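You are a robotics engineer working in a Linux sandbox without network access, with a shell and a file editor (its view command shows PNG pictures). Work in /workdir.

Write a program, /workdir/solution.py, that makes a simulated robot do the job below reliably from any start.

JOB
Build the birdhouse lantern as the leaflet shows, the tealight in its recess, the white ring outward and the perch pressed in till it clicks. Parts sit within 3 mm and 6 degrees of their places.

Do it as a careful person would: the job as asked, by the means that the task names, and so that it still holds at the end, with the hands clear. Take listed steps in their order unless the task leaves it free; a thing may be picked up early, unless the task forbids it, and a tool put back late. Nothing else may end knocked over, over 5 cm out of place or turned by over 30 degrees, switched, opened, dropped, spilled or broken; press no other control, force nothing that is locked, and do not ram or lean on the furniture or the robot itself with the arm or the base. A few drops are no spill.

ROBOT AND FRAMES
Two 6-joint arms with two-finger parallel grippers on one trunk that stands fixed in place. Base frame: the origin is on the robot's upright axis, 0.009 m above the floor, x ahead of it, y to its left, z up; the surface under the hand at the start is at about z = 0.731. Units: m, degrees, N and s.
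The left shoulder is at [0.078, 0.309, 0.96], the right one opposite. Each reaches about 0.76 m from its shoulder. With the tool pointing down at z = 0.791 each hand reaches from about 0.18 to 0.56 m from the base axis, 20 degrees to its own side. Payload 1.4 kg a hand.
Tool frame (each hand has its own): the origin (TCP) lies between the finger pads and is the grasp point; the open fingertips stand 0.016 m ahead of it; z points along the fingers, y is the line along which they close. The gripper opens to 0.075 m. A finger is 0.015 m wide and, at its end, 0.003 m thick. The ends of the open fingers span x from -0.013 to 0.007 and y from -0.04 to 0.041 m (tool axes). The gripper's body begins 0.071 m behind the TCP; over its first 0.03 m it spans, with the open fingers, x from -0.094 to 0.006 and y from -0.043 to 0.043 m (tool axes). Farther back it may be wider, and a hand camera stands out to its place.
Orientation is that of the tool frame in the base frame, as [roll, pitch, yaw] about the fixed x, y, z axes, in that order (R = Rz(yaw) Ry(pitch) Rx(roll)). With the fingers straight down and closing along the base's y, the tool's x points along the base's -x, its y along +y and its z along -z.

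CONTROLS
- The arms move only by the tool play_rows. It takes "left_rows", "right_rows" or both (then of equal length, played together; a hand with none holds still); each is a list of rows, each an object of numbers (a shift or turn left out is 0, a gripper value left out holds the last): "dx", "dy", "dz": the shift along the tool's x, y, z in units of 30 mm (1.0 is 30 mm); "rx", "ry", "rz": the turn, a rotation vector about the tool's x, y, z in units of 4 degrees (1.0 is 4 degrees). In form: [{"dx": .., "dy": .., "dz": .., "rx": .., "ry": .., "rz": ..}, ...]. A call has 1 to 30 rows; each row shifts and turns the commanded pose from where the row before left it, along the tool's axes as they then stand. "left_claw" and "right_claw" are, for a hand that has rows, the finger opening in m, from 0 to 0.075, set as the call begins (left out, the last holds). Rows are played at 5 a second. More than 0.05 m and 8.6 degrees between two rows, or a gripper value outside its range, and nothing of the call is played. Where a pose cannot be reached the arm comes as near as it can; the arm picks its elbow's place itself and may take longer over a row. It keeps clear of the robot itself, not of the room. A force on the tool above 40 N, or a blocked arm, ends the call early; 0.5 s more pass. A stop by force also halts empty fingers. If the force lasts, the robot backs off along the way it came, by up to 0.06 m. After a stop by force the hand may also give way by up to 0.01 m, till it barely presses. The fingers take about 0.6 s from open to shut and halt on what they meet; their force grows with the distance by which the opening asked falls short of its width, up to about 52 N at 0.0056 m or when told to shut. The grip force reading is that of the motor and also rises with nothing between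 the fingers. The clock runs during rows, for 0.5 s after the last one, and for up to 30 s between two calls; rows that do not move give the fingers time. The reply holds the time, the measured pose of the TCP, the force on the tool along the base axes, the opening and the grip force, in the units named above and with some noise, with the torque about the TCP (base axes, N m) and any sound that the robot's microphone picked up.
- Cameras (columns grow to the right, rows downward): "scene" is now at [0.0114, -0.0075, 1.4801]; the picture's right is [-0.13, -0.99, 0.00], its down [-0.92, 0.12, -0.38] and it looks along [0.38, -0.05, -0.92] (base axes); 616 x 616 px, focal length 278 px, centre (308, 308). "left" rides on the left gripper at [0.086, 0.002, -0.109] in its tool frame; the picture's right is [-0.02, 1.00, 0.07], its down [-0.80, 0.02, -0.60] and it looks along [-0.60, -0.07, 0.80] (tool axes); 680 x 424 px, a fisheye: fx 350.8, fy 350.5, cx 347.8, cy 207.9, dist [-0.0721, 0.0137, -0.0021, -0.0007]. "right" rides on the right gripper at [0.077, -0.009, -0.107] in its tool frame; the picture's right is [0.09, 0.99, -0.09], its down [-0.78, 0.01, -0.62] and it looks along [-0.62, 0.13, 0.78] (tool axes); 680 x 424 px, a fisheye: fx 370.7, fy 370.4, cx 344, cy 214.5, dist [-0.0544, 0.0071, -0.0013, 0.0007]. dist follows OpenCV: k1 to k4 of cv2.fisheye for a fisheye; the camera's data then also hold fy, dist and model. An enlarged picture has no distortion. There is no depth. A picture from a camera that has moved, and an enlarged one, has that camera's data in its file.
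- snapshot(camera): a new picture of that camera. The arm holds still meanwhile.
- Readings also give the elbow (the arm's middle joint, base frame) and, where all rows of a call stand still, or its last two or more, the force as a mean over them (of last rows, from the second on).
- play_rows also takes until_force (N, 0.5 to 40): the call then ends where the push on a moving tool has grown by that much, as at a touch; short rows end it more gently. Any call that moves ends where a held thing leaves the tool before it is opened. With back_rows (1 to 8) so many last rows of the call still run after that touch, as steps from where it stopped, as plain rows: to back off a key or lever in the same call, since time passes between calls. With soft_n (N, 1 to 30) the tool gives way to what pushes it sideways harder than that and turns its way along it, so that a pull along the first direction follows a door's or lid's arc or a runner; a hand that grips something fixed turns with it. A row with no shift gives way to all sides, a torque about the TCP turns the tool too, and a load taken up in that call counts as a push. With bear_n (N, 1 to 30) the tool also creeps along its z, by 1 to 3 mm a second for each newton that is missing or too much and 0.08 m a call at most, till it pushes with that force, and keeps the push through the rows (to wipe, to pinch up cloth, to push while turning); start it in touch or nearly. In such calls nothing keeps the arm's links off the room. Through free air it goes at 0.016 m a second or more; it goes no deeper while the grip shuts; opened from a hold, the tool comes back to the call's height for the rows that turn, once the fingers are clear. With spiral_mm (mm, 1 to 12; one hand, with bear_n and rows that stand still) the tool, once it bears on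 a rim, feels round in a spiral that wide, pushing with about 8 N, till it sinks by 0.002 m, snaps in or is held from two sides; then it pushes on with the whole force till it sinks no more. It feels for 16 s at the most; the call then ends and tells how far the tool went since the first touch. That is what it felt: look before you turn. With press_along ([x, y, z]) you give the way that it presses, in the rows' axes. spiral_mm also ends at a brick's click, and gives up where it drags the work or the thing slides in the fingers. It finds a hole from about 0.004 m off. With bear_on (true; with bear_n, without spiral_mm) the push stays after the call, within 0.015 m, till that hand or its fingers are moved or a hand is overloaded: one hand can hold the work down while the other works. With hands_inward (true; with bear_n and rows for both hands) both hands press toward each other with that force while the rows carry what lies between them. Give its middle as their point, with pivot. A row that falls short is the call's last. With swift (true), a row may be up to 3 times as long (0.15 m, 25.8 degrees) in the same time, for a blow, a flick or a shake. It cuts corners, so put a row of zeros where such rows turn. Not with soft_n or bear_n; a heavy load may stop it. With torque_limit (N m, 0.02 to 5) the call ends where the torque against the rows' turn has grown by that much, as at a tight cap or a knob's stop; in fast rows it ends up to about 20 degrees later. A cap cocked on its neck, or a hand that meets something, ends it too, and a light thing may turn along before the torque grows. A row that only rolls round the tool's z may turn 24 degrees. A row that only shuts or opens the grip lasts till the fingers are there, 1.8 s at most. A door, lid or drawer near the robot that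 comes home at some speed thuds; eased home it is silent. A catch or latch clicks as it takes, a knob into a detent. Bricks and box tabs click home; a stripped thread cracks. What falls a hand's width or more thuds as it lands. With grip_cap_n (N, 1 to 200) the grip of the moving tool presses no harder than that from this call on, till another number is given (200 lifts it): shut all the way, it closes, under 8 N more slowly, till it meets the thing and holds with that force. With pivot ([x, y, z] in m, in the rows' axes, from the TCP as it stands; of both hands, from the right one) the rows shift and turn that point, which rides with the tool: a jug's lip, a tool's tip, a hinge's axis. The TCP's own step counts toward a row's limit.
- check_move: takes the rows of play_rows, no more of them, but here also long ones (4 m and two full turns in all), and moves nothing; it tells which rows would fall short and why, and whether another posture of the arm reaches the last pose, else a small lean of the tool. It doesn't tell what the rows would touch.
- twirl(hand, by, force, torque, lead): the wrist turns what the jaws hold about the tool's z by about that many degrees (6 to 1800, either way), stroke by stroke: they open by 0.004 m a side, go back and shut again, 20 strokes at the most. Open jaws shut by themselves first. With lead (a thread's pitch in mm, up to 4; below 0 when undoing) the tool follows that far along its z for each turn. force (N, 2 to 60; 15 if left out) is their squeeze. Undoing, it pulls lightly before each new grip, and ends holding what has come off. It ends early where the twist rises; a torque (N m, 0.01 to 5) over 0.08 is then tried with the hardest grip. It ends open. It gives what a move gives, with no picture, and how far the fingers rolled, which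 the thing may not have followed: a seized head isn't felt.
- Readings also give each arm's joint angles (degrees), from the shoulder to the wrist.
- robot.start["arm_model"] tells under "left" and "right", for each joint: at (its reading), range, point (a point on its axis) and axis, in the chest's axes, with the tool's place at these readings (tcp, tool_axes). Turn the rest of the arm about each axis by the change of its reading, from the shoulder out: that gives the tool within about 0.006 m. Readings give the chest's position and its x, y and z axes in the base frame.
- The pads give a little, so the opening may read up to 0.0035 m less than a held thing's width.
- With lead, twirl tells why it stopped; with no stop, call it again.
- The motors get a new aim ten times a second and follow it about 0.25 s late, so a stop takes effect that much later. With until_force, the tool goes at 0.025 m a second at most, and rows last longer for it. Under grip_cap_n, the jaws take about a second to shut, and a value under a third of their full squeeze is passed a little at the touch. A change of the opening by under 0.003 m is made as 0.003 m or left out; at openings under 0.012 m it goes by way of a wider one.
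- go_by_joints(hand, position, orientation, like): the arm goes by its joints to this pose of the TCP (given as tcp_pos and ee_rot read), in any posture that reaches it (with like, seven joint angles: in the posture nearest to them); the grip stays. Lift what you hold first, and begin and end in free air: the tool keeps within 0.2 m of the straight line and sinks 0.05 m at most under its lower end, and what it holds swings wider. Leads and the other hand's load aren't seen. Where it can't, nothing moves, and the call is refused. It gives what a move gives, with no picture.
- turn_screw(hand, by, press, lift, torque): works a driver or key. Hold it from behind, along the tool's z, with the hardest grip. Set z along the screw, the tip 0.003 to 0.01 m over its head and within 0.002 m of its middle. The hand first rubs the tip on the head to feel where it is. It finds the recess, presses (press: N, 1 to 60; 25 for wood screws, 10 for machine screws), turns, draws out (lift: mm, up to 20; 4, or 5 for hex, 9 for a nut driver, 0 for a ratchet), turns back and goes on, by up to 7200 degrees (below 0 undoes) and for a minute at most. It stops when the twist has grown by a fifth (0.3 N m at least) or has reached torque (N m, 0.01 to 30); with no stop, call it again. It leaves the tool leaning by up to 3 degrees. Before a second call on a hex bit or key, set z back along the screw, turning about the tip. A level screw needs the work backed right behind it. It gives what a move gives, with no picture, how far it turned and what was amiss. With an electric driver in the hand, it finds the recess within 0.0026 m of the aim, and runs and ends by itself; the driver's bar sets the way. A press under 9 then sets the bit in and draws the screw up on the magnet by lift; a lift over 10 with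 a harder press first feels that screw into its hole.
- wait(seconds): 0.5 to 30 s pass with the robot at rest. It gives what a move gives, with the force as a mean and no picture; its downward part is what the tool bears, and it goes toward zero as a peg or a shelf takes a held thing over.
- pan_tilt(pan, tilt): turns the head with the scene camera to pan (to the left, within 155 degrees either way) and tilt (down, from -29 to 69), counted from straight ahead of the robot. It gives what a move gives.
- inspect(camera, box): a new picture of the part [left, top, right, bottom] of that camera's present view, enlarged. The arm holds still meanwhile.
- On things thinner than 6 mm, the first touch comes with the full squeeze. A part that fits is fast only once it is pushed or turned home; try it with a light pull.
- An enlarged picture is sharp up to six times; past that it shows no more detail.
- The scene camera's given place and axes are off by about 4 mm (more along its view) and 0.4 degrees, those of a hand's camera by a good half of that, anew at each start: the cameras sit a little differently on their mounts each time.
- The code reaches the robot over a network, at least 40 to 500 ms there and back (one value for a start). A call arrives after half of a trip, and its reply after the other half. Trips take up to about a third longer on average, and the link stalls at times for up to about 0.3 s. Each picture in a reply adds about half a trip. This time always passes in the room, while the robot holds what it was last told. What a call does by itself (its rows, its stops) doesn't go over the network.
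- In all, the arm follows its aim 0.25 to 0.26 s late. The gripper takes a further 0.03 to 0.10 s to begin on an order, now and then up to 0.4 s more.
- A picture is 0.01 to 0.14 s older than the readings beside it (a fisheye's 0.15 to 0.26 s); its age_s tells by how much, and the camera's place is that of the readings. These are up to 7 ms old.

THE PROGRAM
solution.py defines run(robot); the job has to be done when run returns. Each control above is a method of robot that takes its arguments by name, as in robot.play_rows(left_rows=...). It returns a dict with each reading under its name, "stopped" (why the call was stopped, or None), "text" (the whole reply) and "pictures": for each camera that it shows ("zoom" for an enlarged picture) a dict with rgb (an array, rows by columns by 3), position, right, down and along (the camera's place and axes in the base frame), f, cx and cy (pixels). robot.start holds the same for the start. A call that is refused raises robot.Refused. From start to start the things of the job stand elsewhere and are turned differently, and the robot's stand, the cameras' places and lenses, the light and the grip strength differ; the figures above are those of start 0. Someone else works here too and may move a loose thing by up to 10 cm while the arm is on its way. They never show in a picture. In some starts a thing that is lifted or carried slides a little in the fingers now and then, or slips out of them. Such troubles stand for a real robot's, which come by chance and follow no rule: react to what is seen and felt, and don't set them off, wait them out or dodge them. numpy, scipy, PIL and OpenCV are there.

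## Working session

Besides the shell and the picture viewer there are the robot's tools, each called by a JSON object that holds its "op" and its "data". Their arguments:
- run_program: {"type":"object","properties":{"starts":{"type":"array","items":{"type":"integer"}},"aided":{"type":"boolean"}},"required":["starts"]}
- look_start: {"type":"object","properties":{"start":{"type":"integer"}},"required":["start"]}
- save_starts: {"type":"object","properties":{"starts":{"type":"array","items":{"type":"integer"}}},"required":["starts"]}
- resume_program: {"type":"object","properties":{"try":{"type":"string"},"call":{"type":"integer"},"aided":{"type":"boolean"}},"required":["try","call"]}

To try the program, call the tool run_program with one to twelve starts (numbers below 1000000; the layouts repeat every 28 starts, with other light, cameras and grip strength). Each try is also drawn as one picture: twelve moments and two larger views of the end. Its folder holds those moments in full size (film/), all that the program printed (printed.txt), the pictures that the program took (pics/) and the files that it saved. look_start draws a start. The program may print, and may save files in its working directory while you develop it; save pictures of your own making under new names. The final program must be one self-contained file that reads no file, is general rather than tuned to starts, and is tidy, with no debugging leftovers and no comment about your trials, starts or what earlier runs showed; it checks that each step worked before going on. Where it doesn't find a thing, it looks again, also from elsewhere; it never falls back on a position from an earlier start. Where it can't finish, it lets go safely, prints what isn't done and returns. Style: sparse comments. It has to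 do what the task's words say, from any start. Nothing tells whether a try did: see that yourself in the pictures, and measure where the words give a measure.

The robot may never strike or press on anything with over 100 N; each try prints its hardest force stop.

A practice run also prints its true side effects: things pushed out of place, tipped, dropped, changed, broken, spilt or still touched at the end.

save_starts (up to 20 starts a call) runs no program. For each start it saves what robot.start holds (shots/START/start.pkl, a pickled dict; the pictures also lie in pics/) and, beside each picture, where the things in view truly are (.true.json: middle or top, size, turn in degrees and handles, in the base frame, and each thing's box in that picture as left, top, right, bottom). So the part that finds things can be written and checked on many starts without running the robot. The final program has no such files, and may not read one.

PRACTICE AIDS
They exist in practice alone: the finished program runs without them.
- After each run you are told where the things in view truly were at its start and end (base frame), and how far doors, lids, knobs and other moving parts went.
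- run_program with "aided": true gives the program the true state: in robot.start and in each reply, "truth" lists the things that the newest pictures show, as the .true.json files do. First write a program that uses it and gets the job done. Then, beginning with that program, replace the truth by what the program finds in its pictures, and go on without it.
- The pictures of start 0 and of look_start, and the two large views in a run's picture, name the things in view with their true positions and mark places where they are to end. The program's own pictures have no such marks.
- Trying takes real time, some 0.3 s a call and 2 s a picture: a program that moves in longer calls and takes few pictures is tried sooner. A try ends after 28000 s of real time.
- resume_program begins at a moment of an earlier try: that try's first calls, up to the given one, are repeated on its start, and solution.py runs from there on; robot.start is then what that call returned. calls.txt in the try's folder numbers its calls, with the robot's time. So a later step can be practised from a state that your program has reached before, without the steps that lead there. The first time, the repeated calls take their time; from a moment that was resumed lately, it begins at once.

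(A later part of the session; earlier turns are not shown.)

```bash
cd /workdir && ls && wc -l src/*.py && cat tools/fake.sh tools/brief.sh tools/build.sh && cat exp/hook.py
```

```text
__pycache__
exp
old
pics
runs
shots
solution.py
src
start0
tmp
tools
   272 src/a_core.py
   158 src/b_shape.py
    75 src/c_kit.py
   207 src/d_fit.py
   208 src/e_robot.py
   370 src/f_find.py
   225 src/g_site.py
   580 src/h_plan.py
   579 src/i_job.py
  2674 total
#!/bin/bash
cd /workdir; python3 tmp/fake.py $(seq 0 13) "$@" > tmp/o1 2>&1 & python3 tmp/fake.py $(seq 14 27) "$@" > tmp/o2 2>&1; wait; cat tmp/o1 tmp/o2
sed -E 's/ [tplegrb]( [tplegrb])* / /g; s/ sl[12]\)/)/g; s/ [a-z]{2}:[lr]>*[12]\.[0-9]\([^)]*\)//g'
#!/bin/bash
# usage: build.sh files...  -> solution.py
cd /workdir; cat "$@" > solution.py; python3 -m py_compile solution.py && wc -l solution.py

# ================================================================ dev hooks
import pickle, time, traceback, copyreg
np.set_printoptions(precision=4, suppress=True, linewidth=200)
def mm(g): return '[%.1f %.1f %.1f | %.1f %.1f %.1f]'%(*(g[:3]*1000),*(g[3:6]/DEG))
def freeze(o,memo):
    if isinstance(o,(Body,Errors,Site,Job,Planner,Clutter,Survey)):
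        if id(o) in memo: return memo[id(o)][0]
        d={'__c':type(o).__name__}; memo[id(o)]=(d,o)
        for k,v in o.__dict__.items():
            if k in('robot','colours','shape','mishaps','traces','map') or k=='tiles' or k=='first_survey' and not memo.get('full'): continue
            d[k]=cv2.imencode('.jpg',v,[1,96,cv2.IMWRITE_JPEG_SAMPLING_FACTOR,cv2.IMWRITE_JPEG_SAMPLING_FACTOR_444] if o.dist is None and (o.f[0]>340 or o.size[0]!=616) else [1,10])[1] if k=='rgb' else freeze(v,memo)
        return d
    if isinstance(o,(list,tuple)): return type(o)(freeze(v,memo) for v in o)
    if isinstance(o,dict): return {'__d':freeze(list(o.items()),memo)}
    return o
def thaw(d,memo,robot=None):
    if isinstance(d,dict) and '__c' in d:
        if id(d) in memo: return memo[id(d)]
        o=memo[id(d)]=object.__new__(globals()[d['__c']])
        for k,v in d.items():
            if k!='__c': setattr(o,k,thaw(v,memo,robot))
        if isinstance(o,View): View.__init__(o,cv2.imdecode(o.rgb,1),o.seat,o.f,o.centre,o.dist,o.parent)
        if isinstance(o,Part): o.__dict__={**Part(o.kind,o.seat).__dict__,**o.__dict__}
        if isinstance(o,(Arm,Site)): o.robot=robot
        if isinstance(o,Planner): o.__dict__.setdefault('goals',[])
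        if isinstance(o,Site): o.__dict__.setdefault('clutter',[])
        if isinstance(o,Job): o.mishaps=(Trouble,); o.drags=collections.Counter(o.drags if isinstance(o.drags,dict) else {}); o.hunts=collections.Counter()
        return o
    if isinstance(d,(list,tuple)): return type(d)(thaw(v,memo,robot) for v in d)
    if isinstance(d,dict): return dict(thaw(d['__d'],memo,robot))
    return d
LOG={'n':0,'calls':0,'t0':time.time(),'job':None}
def wrap_method(cls,name,before=None,after=None):
    old=getattr(cls,name)
    def new(self,*a,**k):
        c=before(self,*a,**k) if before else None
        r=old(self,*a,**k)
        if after: after(self,r,c,*a,**k)
        return r
    setattr(cls,name,new)
def short(p): return p.kind[:3]+('R' if 'rack' in p.kind else '')+('*' if isinstance(p.parent,Arm) else '')
def hooks():
    import builtins; f=open('log.txt','w'); globals()['print']=lambda *a,**k: builtins.print(*a,**{**k,'file':f,'flush':True})
    def sb(s,*a,**k):
        LOG['n']+=1; pickle.dump(freeze((LOG['job'],a),{}),open('look%03d.pkl'%LOG['n'],'wb')); return [x.T for x in s.arms],{p:p.seat for p in s.parts}
    def sa(s,r,c,views,parts,unsure,*a):
        print(' L%d c%d'%(LOG['n'],LOG['calls']),''.join(v.chain[-1].hand[0] if v.parent else 's' for v in views),' '.join('%s%.0f'%(short(p),q*100) for p,q in r.items()),
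              *[x.hand[0]+mm(gap(T,x.T)) for x,T in zip(s.arms,c[0]) if norm(gap(T,x.T)[:3])>.0015],*[short(p)+mm(gap(c[1][p],p.seat)) for p in parts if p in c[1] and (p in unsure or norm(gap(c[1][p],p.seat)[:3])>.0012)])
    wrap_method(Site,'study',sb,sa)
    wrap_method(Site,'register',None,lambda s,r,c,v,*a:r or print('  view dropped',v.chain[-1].hand if v.parent else 'scene'))
    def pa(s,p,c,*a):
        G=p.grasps.T[p.holds]; pit=lambda T:round(np.degrees(np.arctan2(-T[2,0],-T[2,2])))
        print('PLAN c%d t%.0f cpu%.0f'%(LOG['calls'],time.time()-LOG['t0'],time.process_time()),p.part.kind,'%.1f'%p.cost,p.arm.hand,(p.grasps.contacts[p.holds]*1000).round().tolist(),'pitch',pit(p.part.T@G[0]),pit(p.seat.T@G[-1]),'skew','%d/%d'%tuple(np.round(p.skew/DEG)),'slide',p.slide,(p.seat.seat[:2,3]*1000).round(),'' if p.seat.parent else 'RELAY')
    for name in ('step','review','press'): wrap_method(Job,name,lambda s,*a:pickle.dump(freeze((s,a),{'full':1}),open('job%03d.pkl'%LOG['calls'],'wb')))
    wrap_method(Job,'fetch',lambda s,p:pa(s,p,0))
    wrap_method(Job,'drag',lambda s,arm,root,T,shift,f:(print('DRAG c%d'%LOG['calls'],root.kind,arm.hand,(shift*1000).round()[:2],'%dN'%f),root.T)[1],lambda s,r,c,arm,root,*a:print('dragged',mm(gap(c,root.T))))
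    def ha(s,m,c,part,scene): print('HUNT c%d'%LOG['calls'],part.kind,*LOG.pop('sight',[]),*((m.parent and m.parent.kind,(m.middle*1000).round(),'lean %.0f'%(lean_of(m.T)/DEG),'askew'*m.askew) if m else ['NONE']),'%.0fs'%(time.process_time()-c))
    wrap_method(Job,'hunt',lambda *a:time.process_time(),ha)
    def sightings(s,part,old=Survey.sightings):
        LOG.setdefault('sight',[]).append('/')
        for b in old(s,part): LOG['sight'].append('%.0f'%(100*max([q for q,_ in b],default=0))); yield b
    Survey.sightings=sightings
    wrap_method(Job,'centre_roof',None,lambda s,*a:print('ROOF off %.1f'%((s.site.all_of('roof')[0].origin-s.floor.origin)@s.floor.T[:3,1]*1000)))
    wrap_method(Job,'lay_aside',lambda s,a:print('ASIDE c%d'%LOG['calls'],a.load.kind))
    xy=lambda g:'(%.0f %.0f %.0f)'%(*g[:2]*1000,g[5]/DEG)
    wrap_method(Job,'shove',lambda s,p:(print('SHOVE c%d'%LOG['calls'],p.seat.kind,p.part.kind[:3],p.arm.hand[0],'%.1f'%p.cost,xy(gap(s.site.first_places[p.part.chain[-1]].T,p.seat.T))),p.part.chain[-1])[1],lambda s,_,r,p:print('shoved',xy(gap(s.site.first_places[r].T,r.T))))
    def wa(s,r,c,arm,seat,*a,**k):
        part=arm.load; way=way_out(seat); F=np.column_stack([np.cross(Z, way), Z, way]) if part.kind == "perch" else seat.T[:3, :3]
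        miss=r
        print('   miss',*(((miss-way*depth_of(seat))@F)*1000).round(1).tolist(),(gap(seat.T, part.T)[3:]@F/DEG).round(1).tolist(),(arm.force@F).round().astype(int).tolist())
    wrap_method(Job,'watch',None,wa)
    wrap_method(Arm,'grip',None,lambda s,r,c,o,*a:o==0 and print('  grip c%d %.1f mm %.1f N'%(LOG['calls'],s.opening*1000,r[s.hand+'_grasp_force'])))
    wrap_method(Job,'__init__',lambda s,*a:LOG.update(job=s))
class Spy:
    def __init__(self,robot): self.r=robot; self.start=robot.start; self.Refused=robot.Refused
    def __getattr__(self,n):
        def call(**k):
            r=getattr(self.r,n)(**k); LOG['calls']+=1
            if n=='play_rows': LOG.setdefault('trace',{})[LOG['calls']]={**{k:v for k,v in r.items() if k not in('pictures','text')},**{a.hand+'_aim':a.aim for a in LOG['job'].site.arms}}
            odd=[l for l in r['text'].split('\n') if not l.startswith(('time','left_','right_','chest','head','left joints','right joints','stops so far')) and l.strip()] if n=='play_rows' else []
            if r['stopped'] or odd: print('  !c%d'%LOG['calls'],' '.join(odd).replace('approached as far as the arm can','')[:260])
            return r
        return call
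def resumed(robot,path):
    o=thaw(pickle.load(open('/workdir/runs/'+path,'rb')),{},Spy(robot)); job=o[0] if isinstance(o,tuple) else o; LOG['job']=job
    for a in job.site.arms: a.note(robot.start)
    return job
def dump_end(job): pickle.dump(LOG.get('trace'),open('trace.pkl','wb')); pickle.dump(freeze(job,{'full':1}),open('end.pkl','wb')); print('END calls',LOG['calls'],'scale %.3f level %.4f'%(job.site.scale,job.site.level))
def oops():
    import sys; e=sys.exc_info()[1]; print('TROUBLE',e) if isinstance(e,Trouble) else print(traceback.format_exc()[-500:])
def run(robot):
    hooks(); job=Job(Spy(robot)); job.mishaps=(Trouble,); globals().update(MOST_SETBACKS=9,MOST_REPEATS=2)
    try: job.prepare(); job.build()
    except Exception: oops()
    try: job.stand_down()
    except Exception: oops()
    print('UNDONE',job.undone()); dump_end(job)
```

```bash
cd /workdir && diff -r old/src_v8 src | head -400
```

```text
diff -r old/src_v8/b_shape.py src/b_shape.py
101c101,102
<         self.home, self.haunts, self.signs, self.lost, self.askew = None, [], np.zeros(3), False, False
---
>         self.home, self.lodged, self.haunts, self.signs = None, seat, [], np.zeros(3)
>         self.lost = self.askew = False
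113c114,115
<         self.parent, self.seat, self.home, self.lost, self.askew = parent, seat, home, False, False
---
>         self.parent, self.seat, self.lodged, self.home = parent, seat, seat, home
>         self.lost = self.askew = False
diff -r old/src_v8/c_kit.py src/c_kit.py
63c63,64
<     "plate": Shape([Prism(oblong(300, 820), 810, 893), Prism(oblong(80, 80, centre=(-30, 0)), 893, 1400)]),
---
>     "plate": Shape([Prism(oblong(320, 874), 790, 861), Prism(oblong(80, 80, centre=(-30, 0)), 861, 1400),
>                     *(Prism(ring(90, (60, y), 8), 861, 920) for y in (300, -300))]),
diff -r old/src_v8/f_find.py src/f_find.py
302a303,311
>     def stand_walls(self, rack, walls):
>         """Fits a rack and then its walls, which slide and lean in their slots. Gives their likeness."""
>         parts = [rack, *walls]
>         self.refine(rack, [3, 3, 0, 0, 0, 2], parts)
>         for wall in walls:
>             wall.seat = pose(wall.seat[:3, 3], np.round(wall.seat[:3, :3]))
>             search(self.map, [wall], wall, wall.doubt([4, 0.3, 0, 3, 0, 0.5]), parts)
>         return np.mean([self.refine(wall, [2, 0.4, 0, 2, 0, 0.7], parts) for wall in walls])
> 
305c314,315
<         home, trials = root.seat, [(FOUND, root.seat)]
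---
>         homes = {part: part.seat for part in (root, *riders)}
>         trials = [(FOUND, homes)]
308,311c318,326
<                 root.seat = home @ upright(0 * Z, yaw * DEG)
<                 trials.append((self.match(root, [spread, spread, 0, 0, 0, swing], riders), root.seat))
<         score, root.seat = best_first(trials)[0]
<         return score > FOUND
---
>                 root.seat = homes[root] @ upright(0 * Z, yaw * DEG)
>                 score = self.match(root, [spread, spread, 0, 0, 0, swing], riders)
>                 if root.kind == "wall rack" and riders:
>                     self.stand_walls(root, riders)
>                     score = self.refine(root, [1, 1, 0, 0, 0, 1], (), riders)
>                 trials.append((score, {part: part.seat for part in homes}))
>                 for part in homes:
>                     part.seat = best_first(trials)[0][1][part]
>         return best_first(trials)[0][0] > FOUND
334,339c349
<         for _, parts in best_first(found)[:1]:
<             self.refine(parts[0], [3, 3, 0, 0, 0, 2], parts)
<             for wall in parts[1:]:
<                 search(self.map, [wall], wall, wall.doubt([4, 0.3, 0, 3, 0, 0.5]), parts)
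<             found = [(np.mean([self.refine(wall, [2, 0.4, 0, 2, 0, 0.7], parts) for wall in parts[1:]]), parts)]
<         (parts,) = surest(found, "wall rack")
---
>         (parts,) = surest([(self.stand_walls(parts[0], parts[1:]), parts) for _, parts in best_first(found)[:1]], "wall rack")
diff -r old/src_v8/g_site.py src/g_site.py
123d122
<             homes[part] = part.seat
125c124
<         after = fit(tracks, doubts, (1.2, 0.7, 0.4, 0.3), homes)[:12, :12]
---
>         after = fit(tracks, doubts, (1.2, 0.7, 0.4, 0.3), homes | {part: part.seat for part in unsure})[:12, :12]
127a127,129
>         missed = [part for part in unsure if likenesses.get(part, 1) < SEEN]
>         for part in missed:
>             part.seat = homes[part]
129,130c131,133
<             self.errors.learn(self.arms, before, after)
<             self.rescale(self.errors.take_scale())
---
>             if not missed or max(likenesses.values()) > SURE:
>                 self.errors.learn(self.arms, before, after)
>                 self.rescale(self.errors.take_scale())
161a165
>             starts.append((2, 0.03, part.lodged))
diff -r old/src_v8/h_plan.py src/h_plan.py
112a113,117
> def alike(A, B, within):
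>     """Whether two poses agree that closely, with a degree counting as a millimetre."""
>     return norm(gap(A, B).reshape(2, 3) * [[1], [0.001 / DEG]]).max() < within
> 
> 
177c182
< SHOVES = {"post rack": ((18, 36), 30, (9,)), "wall rack": ((18, 36, 90), 30, (10, 21, 45)),
---
> SHOVES = {"post rack": ((20, 40), 30, (9,)), "wall rack": ((20, 40, 90), 30, (10, 21, 45)),
200c205
<         self.site, self.flops = site, []
---
>         self.site, self.flops, self.goals = site, [], []
456c461
<         steps = [gap(home, shifted(first @ upright(0 * Z, yaw * DEG), shift))
---
>         goals = [shifted(first @ upright(0 * Z, yaw * DEG), shift)
458c463,465
<         for effort, step in sorted((norm(step * np.repeat([20, 2], 3)), tuple(step)) for step in steps):
---
>         efforts = [norm(gap(home, T) * np.repeat([20, 2], 3)) + 4 * sum(alike(T, old, 0.004) for old in self.goals) ** 2
>                    for T in goals]
>         for effort, goal in sorted(zip(efforts, goals), key=lambda entry: entry[0]):
461c468
<             way = slide_way(home, nudged(home, np.array(step)))
---
>             way = slide_way(home, goal)
diff -r old/src_v8/i_job.py src/i_job.py
21,25d20
< def alike(A, B, within):
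<     """Whether two poses agree that closely, with a degree counting as a millimetre."""
<     return norm(gap(A, B).reshape(2, 3) * [[1], [0.001 / DEG]]).max() < within
< 
< 
39c34,35
<         self.floor, self.front, self.hold, self.drags = None, 0, None, collections.Counter()
---
>         self.floor, self.front, self.hold = None, 0, None
>         self.drags, self.hunts = collections.Counter(), collections.Counter()
119c115,117
<         if not part.held:
---
>         if part.held:
>             self.hunts[part] += 1
>         else:
152a151
>         self.hunts[part] = 0
205a205
>             self.planner.goals.append(plan.seat.T)
238c238,240
<         self.travel(arm, above)
---
>         self.travel(arm, shifted(above, Z * 0.02))
>         if arm.move(shifted(above, Z * (0.006 - HOVER)), 0.004, until_force=12)["stopped"]:
>             place = part.at(shifted(part.T, Z * 0.002))
308,309c310,313
<         if max(seen.pop(part, 0), firm) < SEEN or max(seen.values(), default=0) < SEEN:
<             raise Trouble(f"the {part.kind} or its place is not where it should be")
---
>         if max(seen.pop(part, 0), firm) < SEEN:
>             self.miss(part, f"the {part.kind} is not to be seen in the hand")
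>         if max(seen.values(), default=0) < SEEN:
>             raise Trouble("the house is not where it was")
315c319,322
<         """Lines the held part up with its place and sets it a little way in, again and again till it goes."""
---
>         """Lines the held part up with its place and sets it a little way in, again and again till it goes.
> 
>         Small misses correct the aim. Large ones come from sliding off after the touch, so they hardly count.
>         """
332a340,341
>                 slip = np.cross(way, np.cross(misses.mean(0), way))
>                 drift = 0.8 * drift + 0.5 * slip * np.exp(-(norm(slip) / 0.0022) ** 2)
336d344
<             drift = np.clip(0.8 * drift + 0.45 * np.cross(way, np.cross(misses.mean(0), way)), -0.002, 0.002)
352,354c360,361
<             misses = self.watch(arm, seat, True)
<             if misses[:, 2].max() < slide + 0.0025:
<                 return misses
---
>             if self.watch(arm, seat, True)[:, 2].max() < slide + 0.0025:
>                 return
358,360c365,369
<     def centre_roof(self, arm, seat, misses):
<         """Nothing guides the roof along its ridge, so it is slid to the middle: by itself, or by the bird in it."""
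<         for _ in range(5):
---
>     def centre_roof(self, arm):
>         """Nothing guides the roof along its ridge, so the open hand round it or the bird slides it to the middle."""
>         (roof,), opening = self.site.all_of("roof"), arm.opening
>         for _ in range(8):
>             self.site.look(self.house(), [], True, [roof])
362,363c371,372
<             off = (misses.mean(0) if seat.kind == "roof" else seat.parent.origin - self.floor.origin) @ ridge
<             if abs(off) < 0.001:
---
>             off = (roof.origin - self.floor.origin) @ ridge
>             if not 0.0011 < abs(off) < 0.012:
365,366c374,376
<             arm.steer(shifted(arm.T, Z * max(0.001 - misses[:, 2].min(), 0) - 0.9 * off * ridge), within=0.0003)
<             misses = self.watch(arm, seat, True)
---
>             arm.grip(0)
>             arm.steer(shifted(arm.T, -off * ridge), within=0.0003)
>             arm.grip(opening)
428,430c438
<                 misses = self.lower(arm, seat, slide)
<                 if part.kind in ("roof", "bird"):
<                     self.centre_roof(arm, seat, misses)
---
>                 self.lower(arm, seat, slide)
435a444,445
>         if part.kind in ("roof", "bird"):
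>             self.centre_roof(arm)
459c469,471
<         """Searches for a lost part, first in the scene camera's survey."""
---
>         """Searches for a lost part, first in the scene camera's survey. Each search in a row is more thorough."""
>         enough = LIKELY + 0.12 * self.hunts[part]
>         self.hunts[part] += 1
465c477
<                 if found[0][0] > LIKELY:
---
>                 if found[0][0] > enough:
499c511
<         if not np.isfinite(plan.cost):
---
>         if not np.isfinite(plan.cost) or plan.part.held and self.hunts[plan.part] > 2:
503a516,517
>             elif not plan.part.parent:
>                 plan.part.lose()
```

```bash
cd /workdir && cat src/i_job.py
```

```text
# ---------------------------------------------------------------- the job

ORDER = ("tealight", "post", "low wall", "entrance wall", "gable wall", "perch", "roof", "bird")
TIPS = {"post": [(0, 0, -11)], "low wall": [(-34, 0, 0), (34, 0, 0)], "gable wall": [(-42, 0, 0), (42, 0, 0)],
        "entrance wall": [(-42, 0, 0), (42, 0, 0)], "roof": [(0, -42, 53), (0, 42, 53)], "perch": [(7, 0, 0)]}
PECKS = np.array([(0, 0)] * 4 + [(0, 1), (0, -1), (1, 0), (-1, 0), (0, 0), (0, 0), (0, 2), (0, -2)]) * 0.0006
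MOST_SETBACKS, MOST_REPEATS, MOST_DRAGS, MOST_PUSH = 30, 6, 10, 31


def squeeze_for(part):
    return 6 if part.kind == "tealight" else 200


def tips_of(part):
    """The points of a part that go into its place first."""
    return np.array(TIPS.get(part.kind, [(0, 0, 0)])) * part.scale / 1000


def draggable(part):
    return not (part.parent or part.askew or part.kind in ("post", "bird") and lean_of(part.T) < 45 * DEG)


def sits_in(part):
    miss = gap(part.home, part.seat)
    return norm(miss[:3]) < 0.0026 and norm(miss[3:] * (1, 1, part.kind != "tealight")) < 6 * DEG


class Job:
    def __init__(self, robot):
        self.site = Site(robot)
        self.planner, self.mishaps = Planner(self.site), (Trouble, robot.Refused, ValueError)
        self.floor, self.front, self.hold = None, 0, None
        self.drags, self.hunts = collections.Counter(), collections.Counter()

    # ---- where things belong

    def seats(self, kind):
        """The places for parts of that kind, each as the group of its equally good seats."""
        front, (wall,), (roof,) = self.front, self.site.all_of("entrance wall"), self.site.all_of("roof")
        parent = {"perch": wall, "bird": roof}.get(kind, self.floor)
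        spots = {
            "tealight": [[(0, 0, 10.5, yaw) for yaw in range(0, 360, 45)]],
            "post": [[(x, y, 16, 180 + 90 * k)] for k, (x, y) in enumerate(SOCKETS)],
            "low wall": [[(x, 0, 16, yaw) for yaw in (90, -90)] for x in (50, -50)],
            "entrance wall": [[(0, 42 * front, 16, 90 + 90 * front)]],
            "gable wall": [[(0, -42 * front, 16, yaw) for yaw in (0, 180)]],
            "perch": [[(0, -2, 40, 90)]],
            "roof": [[(0, 0, 87.3, yaw) for yaw in (0, 180)]],
            "bird": [[(0, 0, 63.8, 0 if wall.T[:3, 0] @ roof.T[:3, 0] > 0 else 180)]],
        }[kind]
        rolls = pose(R=turn(np.arange(0, 360, 60 if kind == "perch" else 360)[:, None] * DEG * X))
        return [[Part(kind, spot(*place, parent.scale) @ roll, parent.scale, parent) for place in group for roll in rolls]
                for group in spots]

    def house(self):
        return self.site.riders(self.floor)

    def loose(self, kind):
        return [part for part in self.site.all_of(kind) if self.floor not in part.chain]

    def free_seats(self, kind):
        return [group for group in self.seats(kind)
                if all(norm(part.origin - group[0].origin) > 0.01 for part in self.house() if part.kind == kind)]

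    def next_plan(self, kind):
        loose, free = self.loose(kind), self.free_seats(kind)
        table = self.planner.plans([p for p in loose if p.held] or [p for p in loose if not p.lost] or loose, free)
        matchings = [[row[k] for row, k in zip(table, order)] for order in itertools.permutations(range(len(free)), len(table))]
        return min(min(matchings, key=lambda plans: sum(min(p.cost, 15) for p in plans)), key=lambda p: p.cost)

    def rehearse(self, front, limit=np.inf):
        """The cost of the last steps with the entrance on that side of the floor, as far as it is under the limit."""
        self.front, total = front, 0
        before = [(part, part.parent, part.seat) for part in self.site.parts]
        for kind in ORDER[3:]:
            if total < limit:
                plan = self.next_plan(kind)
                total += min(plan.cost, STUCK_COST, plan.placing + (8 if draggable(plan.part) else np.inf))
            (part,), seat = self.site.all_of(kind), self.seats(kind)[0][0]
            part.parent, part.seat = seat.parent, seat.seat
        for part, parent, seat in before:
            part.parent, part.seat = parent, seat
        self.front = 0
        return total

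    # ---- moving and taking

    def travel(self, arm, T):
        if norm(gap(arm.T, T)) > 0.002:
            if arm.play(self.planner.route(arm, T))["stopped"]:
                raise Trouble(f"the {arm.hand} arm met something on its way")
            arm.aim = nudged(arm.aim, 0.3 * gap(arm.aim, arm.read))

    def make_way(self, arm, focus, stations):
        """Sends the other hand to where it can watch the focus while this one goes through the stations."""
        self.travel(arm.other, self.planner.lookout(arm.other, focus, np.array([arm.T, *stations])))

    def park(self):
        for arm in sorted(self.site.arms, key=lambda arm: -arm.origin[2]):
            swing, lift = (35, -5) if arm.load else (82, -20)
            self.travel(arm, tool_at(arm.hand, np.array([swing * SIDE[arm.hand], lift, -2 - lift, -20, 0, 0]) * DEG))

    def close_in(self, arm, part):
        """Looks at a part that the arm is about to touch."""
        if part.held:
            seen = self.site.look([part], self.site.arms, False, [part])
        else:
            seen = self.site.look(self.site.riders(part.chain[-1]), [arm], True, [part])
        if seen.get(part, 0) < SEEN:
            self.miss(part, f"the {part.kind} is not where it was")

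    def miss(self, part, reason):
        if part.held:
            self.hunts[part] += 1
        else:
            part.lose()
        raise Trouble(reason)

    def clasp(self, arm, part, grasps, k, skew):
        """Brings the open fingers round the part and shuts them."""
        def goal(short=0.0):
            T = self.planner.floored(grasps.skewed(part, k, *skew)[0])
            return T @ pose(-Z * short) if held else backed(T, short)

        held, yaw, opening, self.hold = part.held, skew[0], grasps.skewed(part, k, *skew)[1], grasps.T[k]
        if opening < arm.opening:
            arm.grip(opening)
        self.travel(arm, goal(STANDOFF))
        arm.grip(opening)
        planned = goal()
        self.close_in(arm, part)
        in_reach = alike(arm.T, goal(STANDOFF), 0.025) and min(joint_room(arm.hand, goal(d)) for d in (0, 0.025)) > DEG
        if not in_reach or skew[1] and not alike(planned, goal(), 0.006):
            raise Surprise(f"the {part.kind} has shifted")
        arm.move(goal(0.025))
        self.site.look([part], self.site.arms if held else [arm], False)
        arm.steer(goal())
        if abs(yaw) > 6 * DEG:
            arm.grip(0, 7)
        arm.grip(0, squeeze_for(part))
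        if not max(grasps.widths[k] - 0.0045, 0.001) < arm.opening < grasps.widths[k] + 0.004 + 0.03 * abs(yaw):
            self.miss(part, f"the fingers missed the {part.kind}")
        if part.kind in WALLS and not held:
            part.chain[-1].put(skewed(part.chain[-1].T, apply(part.T, grasps.contacts[k]), yaw))

    def take(self, arm, part, grasps, k, skew=(0, 0)):
        self.clasp(arm, part, grasps, k, skew)
        part.lodge(arm, inverse(self.planner.floored(part.T @ self.hold)) @ part.T)
        self.hunts[part] = 0

    def fetch(self, plan):
        """Picks the part up and passes it on as planned. Gives the arm that then holds it."""
        arm, part, grasps = plan.arm, plan.part, plan.grasps
        self.hold = grasps.T[plan.holds[0]]
        if part.parent is not arm:
            places = [part] if plan.meetings else [part, plan.seat]
            self.make_way(arm, entry_of(plan.seat), [place.T @ self.hold for place in places])
            self.take(arm, part, grasps, plan.holds[0], plan.skew)
            arm.move(shifted(arm.T, Z * LIFT), 0.007)
            for seat, *_ in self.seats(part.kind):
                self.draw_back(arm, seat)
            self.check_hold(arm)
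        for k, meeting in zip(plan.holds[1:], plan.meetings):
            self.make_way(arm, meeting[:3, 3], [meeting])
            self.travel(arm, meeting)
            self.take(arm.other, part, grasps, k)
            arm.grip(arm.opening + SPARE)
            arm.move(arm.T @ pose(-Z * STANDOFF))
            arm = arm.other
            self.check_hold(arm)
        return arm

    def check_hold(self, arm, setting=()):
        """Finds how the part sits in the hand: by its own camera, or by all of them in a setting of other parts."""
        part = arm.load
        seen = self.site.look([*setting, part], self.site.arms if setting else [arm], bool(setting), [part])
        if seen.get(part, 1) < SEEN or not alike(inverse(part.seat), self.hold, 0.01):
            raise Surprise(f"the {part.kind} does not sit in the hand as planned")

    # ---- rearranging

    def shove(self, plan):
        """Slides a thing over the bench, gripping it or a part that stands in it."""
        arm, part, root = plan.arm, plan.part, plan.part.chain[-1]
        grip = inverse(root.T) @ part.T @ plan.grasps.T[plan.holds[0]]
        self.make_way(arm, root.middle, slide_way(root.T, plan.seat.T) @ grip)
        self.clasp(arm, part, plan.grasps, plan.holds[0], plan.skew)
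        start = arm.T
        for T in slide_way(root.T, plan.seat.T)[1:] @ inverse(root.T) @ start:
            arm.move(T, 0.003)
        root.put(slide_way(root.T, arm.T @ inverse(start) @ root.T)[-1])
        arm.play([nudged(arm.aim, 0.7 * gap(arm.aim, arm.read))])
        arm.grip(arm.opening + SPARE)
        arm.move(backed(arm.T, STANDOFF))
        self.review()

    def rearrange(self, root, burden, bearable):
        """Shoves a thing to where the coming steps are easier. Tells whether it did."""
        if self.drags[root] >= MOST_DRAGS or any(arm.load for arm in self.site.arms) or burden(np.inf) < bearable:
            return False
        if plan := self.planner.shove(root, burden):
            self.drags[root] += 1
            self.planner.goals.append(plan.seat.T)
            self.shove(plan)
        return bool(plan)

    def make_room(self, rack, burden):
        """Shoves the house or the roof out of the way that the rack has to go. Tells whether it did."""
        movable = [self.floor, *self.loose("roof")]
        if plan := self.planner.shove(rack, burden, movable):
            points = apply(slide_way(rack.T, plan.seat.T), rack.shape.points * rack.scale)
            thing = min(movable, key=lambda thing: thing.distance(points).min())
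            return self.rearrange(thing, lambda _: STUCK_COST * (thing.distance(points).min() < 0.018), 1)
        return False

    def set_down(self, arm, place):
        part = arm.load
        self.make_way(arm, place.origin, [place.T @ self.hold])
        self.travel(arm, shifted(place.T, Z * HOVER) @ inverse(part.seat))
        self.check_hold(arm, [self.floor])
        self.release(arm, place)
        self.close_in(arm, part)

    def release(self, arm, place):
        arm.steer(shifted(place.T, Z * 0.006) @ inverse(arm.load.seat))
        arm.move(shifted(place.T, -Z * 0.002) @ inverse(arm.load.seat), 0.002)
        arm.load.lodge(None, place.seat)
        arm.grip(arm.opening + SPARE)
        arm.move(backed(arm.T, STANDOFF))

    def lay_aside(self, arm):
        """Lays the arm's load on the bench however it hangs in the fingers."""
        part, place = arm.load, self.planner.free_place(arm)
        above = shifted(place.T, Z * HOVER) @ inverse(part.seat)
        self.make_way(arm, place.origin, [above])
        self.travel(arm, shifted(above, Z * 0.02))
        if arm.move(shifted(above, Z * (0.006 - HOVER)), 0.004, until_force=12)["stopped"]:
            place = part.at(shifted(part.T, Z * 0.002))
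        self.release(arm, place)
        part.lose()

    def drag(self, arm, part, T, shift, force):
        """Slides a part over the bench with the shut fingers, which press down with that force."""
        start = part.middle
        self.make_way(arm, part.middle, [T, swept(arm.hand, T, shift)])
        arm.grip(0)
        self.travel(arm, shifted(T, Z * HOVER))
        for height in (0.008, 0.002):
            self.close_in(arm, part)
            arm.steer(shifted(T, part.middle - start + Z * height))
        lead = lead_for(arm.hand, arm.read, -force * Z) - np.r_[Z, 0 * Z] * 0.003
        arm.play(nudged(arm.aim, np.linspace(0.2, 1, 5)[:, None] * lead))
        arm.play(swept(arm.hand, arm.aim, np.linspace(0, 1, 30)[:, None] * shift))
        arm.play(nudged(arm.aim, np.linspace(0.2, 1, 5)[:, None] * gap(arm.aim, shifted(arm.read, Z * HOVER))))
        part.lodge(None, shifted(part.seat, shift))
        self.review()

    def bring_nearer(self, plan):
        """Slides the part to where it is easier to take. Tells whether there was such a place."""
        part, planner = plan.part, self.planner
        if not draggable(part) or plan.cost <= plan.placing + DRAG_COST + 1 or self.drags[part] >= MOST_DRAGS:
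            return False
        home, grasps, rather_on_top = part.seat, Grasps(part), part.kind == "tealight" or self.drags[part] % 2 == 1

        def after(shift, cost):
            part.seat = shifted(home, shift)
            result, part.seat = cost(), home
            return result + 10 * norm(shift)

        def picking():
            return min(planner.picks(arm, part, grasps)[0].min() for arm in self.site.arms)

        best, choice = plan.cost - 1, None
        for shift in sorted(planner.shifts(part), key=lambda shift: after(shift, picking))[:8]:
            cost = DRAG_COST + after(shift, lambda: self.next_plan(part.kind).cost)
            if cost > best + 1:
                break
            for share, more in ((1, 0), (0.5, DRAG_COST)):
                if cost + more < best:
                    extra, arm, T, force = planner.drag(part, share * shift, rather_on_top)
                    if cost + more + extra / 2 < best:
                        best, choice = cost + more + extra / 2, (arm, part, T, share * shift, force)
        if choice:
            self.drags[part] += 1
            self.drag(*choice)
        return bool(choice)

    # ---- putting in

    def aim_for(self, seat):
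        """Sets a wall's seat between the grooves as the posts truly stand."""
        if seat.kind in WALLS:
            posts = [part for part in self.house() if part.kind == "post"]
            grooves = np.concatenate([post.place([(0.008, 0, 0.08), (0, 0.008, 0.08)]) for post in posts])
            a, b = (grooves[norm(grooves - tip).argmin()] for tip in apply(seat.T, tips_of(seat)))
            seat.put(upright((a + b) / 2 - Z * depth_of(seat), np.arctan2(*(b - a)[1::-1])))

    def watch(self, arm, seat, touching=False):
        """Looks at the house and the held part. Gives how far the part's tips are from their places.

        The perch is mostly hidden at its hole, so it counts as firm in the hand.
        """
        part, firm = arm.load, seat.kind == "perch"
        seen = self.site.look([*self.house(), part], self.site.arms, not touching, [] if firm else [part], touching)
        self.aim_for(seat)
        misses = apply(part.T, tips_of(part)) - apply(seat.T, tips_of(part))
        self.site.reckon()
        if max(seen.pop(part, 0), firm) < SEEN:
            self.miss(part, f"the {part.kind} is not to be seen in the hand")
        if max(seen.values(), default=0) < SEEN:
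            raise Trouble("the house is not where it was")
        if not alike(inverse(part.seat), self.hold, 0.013):
            raise Surprise(f"the {part.kind} has slid in the hand")
        return misses

    def peck(self, arm, seat):
        """Lines the held part up with its place and sets it a little way in, again and again till it goes.

        Small misses correct the aim. Large ones come from sliding off after the touch, so they hardly count.
        """
        part, depth, way = arm.load, depth_of(seat), way_out(seat)
        across = 2 * np.array([np.cross(Z, way), Z]) if part.kind == "perch" else seat.T[:3, :2].T
        dip, drift = min(0.007, 0.8 * depth), np.zeros(3)
        for offset in PECKS:
            aside, tips = offset @ across - drift, apply(part.seat, tips_of(part))
            arm.steer(tool_for(part, seat, depth + 0.005), tips)
            self.watch(arm, seat)
            arm.steer(shifted(tool_for(part, seat, depth + 0.0015), aside), tips, 0.0003, 6)
            inside = shifted(tool_for(part, seat, depth - dip), aside)
            for _ in range(2):
                if met := arm.move(inside, 0.0012, until_force=7)["stopped"]:
                    arm.ease(*unit(across))
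                    arm.move(shifted(arm.T, -way * 0.002), 0.001)
                misses = self.watch(arm, seat, True)
                sunk = depth - (misses @ way).max()
                if sunk > 0.4 * dip:
                    return
                slip = np.cross(way, np.cross(misses.mean(0), way))
                drift = 0.8 * drift + 0.5 * slip * np.exp(-(norm(slip) / 0.0022) ** 2)
                if met or sunk < 0.001:
                    break
                inside = shifted(arm.T, way * (sunk - dip))
            arm.move(shifted(arm.T, way * 0.005), 0.003)
        raise Trouble(f"the {part.kind} does not go in")

    def lower(self, arm, seat, slide):
        """Takes the part down into its place in stages, easing it sideways where it binds."""
        part, depth = arm.load, depth_of(seat)
        self.make_way(arm, entry_of(seat), [tool_for(part, seat, height) for height in (0, depth + HOVER)])
        self.travel(arm, tool_for(part, seat, depth + HOVER))
        self.watch(arm, seat)
        self.peck(arm, seat)
        for height in np.arange(depth - 0.02, slide + 0.008, -0.022):
            arm.ease(seat.T[:3, 1])
            arm.move(tool_for(part, seat, height), 0.005, until_force=9)
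        for _ in range(5):
            arm.move(tool_for(part, seat, slide - 0.0005), 0.003, until_force=9)
            if self.watch(arm, seat, True)[:, 2].max() < slide + 0.0025:
                return
            arm.ease(seat.T[:3, 0], seat.T[:3, 1])
        raise Trouble(f"the {part.kind} sticks")

    def centre_roof(self, arm):
        """Nothing guides the roof along its ridge, so the open hand round it or the bird slides it to the middle."""
        (roof,), opening = self.site.all_of("roof"), arm.opening
        for _ in range(8):
            self.site.look(self.house(), [], True, [roof])
            ridge = self.floor.T[:3, 1]
            off = (roof.origin - self.floor.origin) @ ridge
            if not 0.0011 < abs(off) < 0.012:
                break
            arm.grip(0)
            arm.steer(shifted(arm.T, -off * ridge), within=0.0003)
            arm.grip(opening)

    def back_up(self, arm, seat):
        """Sets the arm's shut fingers against the gable wall, right behind the perch. Gives their place on it."""
        (wall,), way = self.site.all_of("gable wall"), way_out(seat)
        cost, T = self.planner.backing(arm, seat, [*self.site.things, arm.other])
        if not np.isfinite(cost):
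            raise Trouble("the house can't be held from behind")
        back = Body(inverse(wall.T) @ T, wall)
        arm.grip(0)
        self.travel(arm, shifted(back.T, -way * HOVER))
        self.watch(arm.other, seat)
        arm.steer(shifted(back.T, -way * 0.0015))
        return back

    def squeeze(self, arm, seat, back):
        """Lets both hands push harder and harder along the perch's line. Tells whether it clicked."""
        arms, ways = (arm, arm.other), np.outer((-1, 1), way_out(seat))
        for step in range(30):
            if step % 3 == 2:
                self.watch(arm, seat, True)
            errors = np.array([gap(arm.T, tool_for(arm.load, seat, 0)), gap(arm.other.T, back.T)])
            errors[:, :3] -= ways * (errors[:, :3] * ways).sum() / 2
            reply = arm.play(*([nudged(a.aim, 0.7 * error + lead_for(a.hand, a.read, 1.8 * way))]
                               for a, error, way in zip(arms, errors, ways)))
            if "click" in reply["text"] or "snap" in reply["text"]:
                return True
            if reply["stopped"] or (arm.force - arm.other.force) @ ways[1] > 2 * MOST_PUSH:
                break
        return False

    def press(self, arm, seat):
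        """Pushes the perch home while the other hand backs the house."""
        part, depth, way = arm.load, depth_of(seat), way_out(seat)
        shown = shifted(tool_for(part, seat, depth + HOVER), Z * SHOWN)
        self.make_way(arm, (shown @ part.seat)[:3, 3], [shown])
        self.travel(arm, shown)
        self.check_hold(arm, self.house())
        self.travel(arm, tool_for(part, seat, depth + HOVER))
        back = self.back_up(arm.other, seat)
        try:
            self.peck(arm, seat)
            clicked = self.squeeze(arm, seat, back)
        finally:
            arm.play(*(nudged(a.aim, np.linspace(0.1, 1, 10)[:, None] * gap(a.aim, a.read)) for a in (arm, arm.other)))
            arm.other.move(shifted(arm.other.T, -way * HOVER))
        if not clicked:
            raise Trouble("the perch did not click")

    def draw_back(self, arm, seat):
        """Takes a held part that is at its place out of it again."""
        if arm.load:
            way, step = way_out(seat), gap(arm.load.T, drawn_out(seat, depth_of(seat) + HOVER))[:3]
            if step @ way > 0 and norm(np.cross(step, way)) < 0.02:
                arm.move(shifted(arm.T, way * (step @ way)), 0.006)

    def put_in(self, arm, seat, slide):
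        part = arm.load
        try:
            if part.kind == "perch":
                self.press(arm, seat)
            else:
                self.lower(arm, seat, slide)
        except Trouble:
            self.draw_back(arm, seat)
            raise
        part.lodge(seat.parent, seat.seat, seat.seat)
        arm.grip(arm.opening + SPARE - 0.003)
        if part.kind in ("roof", "bird"):
            self.centre_roof(arm)
        arm.move(backed(arm.T, 0.035))
        for again in (False, True):
            if again:
                part.seat = seat.seat
                self.make_way(arm.other, part.middle, [])
            seen = self.site.look(self.house(), self.site.arms, again, [part])
            if part.kind == "perch" or seen.get(part, 0) > SEEN and all(map(sits_in, part.chain[:-1])):
                return
        self.miss(part, f"the {part.kind} did not stay in its place")

    # ---- searching

    def surveys(self, first):
        """The given survey, then those that the hands' cameras make from above the bench."""
        yield first
        for arm in [arm for arm in self.site.arms if not arm.load]:
            for swing in (20, -15, -50):
                with contextlib.suppress(Trouble):
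                    self.travel(arm, tool_at(arm.hand, np.array([swing * SIDE[arm.hand], 22, -8, -14, 0, 0]) * DEG))
                    yield from self.site.glance(arm)
            self.park()

    def hunt(self, part, scene):
        """Searches for a lost part, first in the scene camera's survey. Each search in a row is more thorough."""
        enough = LIKELY + 0.12 * self.hunts[part]
        self.hunts[part] += 1
        found, traces = [(FOUND, None)], Traces(self.site, scene, part.kind) if part.haunts else None
        for survey in self.surveys(scene):
            survey.traces = traces
            for batch in survey.sightings(part):
                found = best_first(found + batch)
                if found[0][0] > enough:
                    return found[0][1]
        return found[0][1]

    def review(self):
        """Backs off and finds out how things stand."""
        for arm in self.site.arms:
            if not arm.load and arm.squeezing and arm.opening > 0.001:
                arm.grip(arm.opening + 0.012)
        self.park()
        scene = self.site.recheck()
        for part in [part for part in self.site.parts if part.lost]:
            if match := self.hunt(part, scene):
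                part.lodge(match.parent, match.seat)
                part.askew, part.signs = match.askew, match.signs
                scene.blockers.append(part)

    # ---- the course of the work

    def step(self, kind):
        """Does the next thing that gets a part of this kind nearer to its place."""
        if all(part.lost for part in self.loose(kind)):
            raise Trouble(f"the {kind} is not to be found")
        rack = next((part.parent for part in self.loose(kind) if part.parent and not part.held), None)
        burden = functools.partial(self.planner.burden, rack, kind)
        if rack and self.rearrange(rack, burden, ASTRAY_COST if self.drags[rack] else 7):
            return
        if kind == "entrance wall" and not self.front:
            if self.rearrange(self.floor, lambda limit: min(self.rehearse(front, limit) for front in (1, -1)), 24):
                return
            self.front = min((1, -1), key=self.rehearse)
        plan = self.next_plan(kind)
        if self.bring_nearer(plan):
            return
        if not np.isfinite(plan.cost) or plan.part.held and self.hunts[plan.part] > 2:
            if plan.part.held:
                self.lay_aside(plan.part.parent)
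            elif rack and self.make_room(rack, burden):
                return
            elif not plan.part.parent:
                plan.part.lose()
            raise Trouble(f"there is no way to take the {kind} to its place")
        try:
            arm = self.fetch(plan)
            if plan.seat.parent:
                self.put_in(arm, plan.seat, plan.slide)
                self.planner.flops.clear()
            else:
                self.set_down(arm, plan.seat)
        except Trouble as trouble:
            if not isinstance(trouble, Surprise):
                self.planner.flops.append(self.hold)
            raise

    def undone(self):
        return [kind for kind in ORDER if not self.floor or self.loose(kind)]

    def prepare(self):
        self.park()
        self.site.find_kit()
        self.floor = self.site.parts[0]
        for arm in self.site.arms:
            self.site.calibrate(arm)

    def build(self):
        setbacks, sure = collections.Counter(), not any(part.lost for part in self.site.parts)
        while self.undone() or not sure:
            try:
                if sure:
                    self.step(self.undone()[0])
                    sure = bool(self.undone())
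                else:
                    self.review()
                    sure = True
            except self.mishaps as mishap:
                print("Setback:", mishap)
                setbacks[str(mishap)] += 1
                if setbacks[str(mishap)] > MOST_REPEATS or setbacks.total() > MOST_SETBACKS:
                    raise
                sure = isinstance(mishap, Surprise)

    def stand_down(self):
        """Empties the hands and takes them clear of the bench."""
        for arm in self.site.arms:
            with contextlib.suppress(*self.mishaps):
                if arm.load:
                    self.lay_aside(arm)
                elif arm.squeezing:
                    arm.grip(arm.opening + 0.012)
        with contextlib.suppress(*self.mishaps):
            self.park()


def run(robot):
    job = Job(robot)
    try:
        job.prepare()
        job.build()
    except job.mishaps as mishap:
        print("Giving up:", mishap)
    finally:
        job.stand_down()
    print("Not in place: " + ", ".join(job.undone()) if job.undone() else "The lantern is built.")
```

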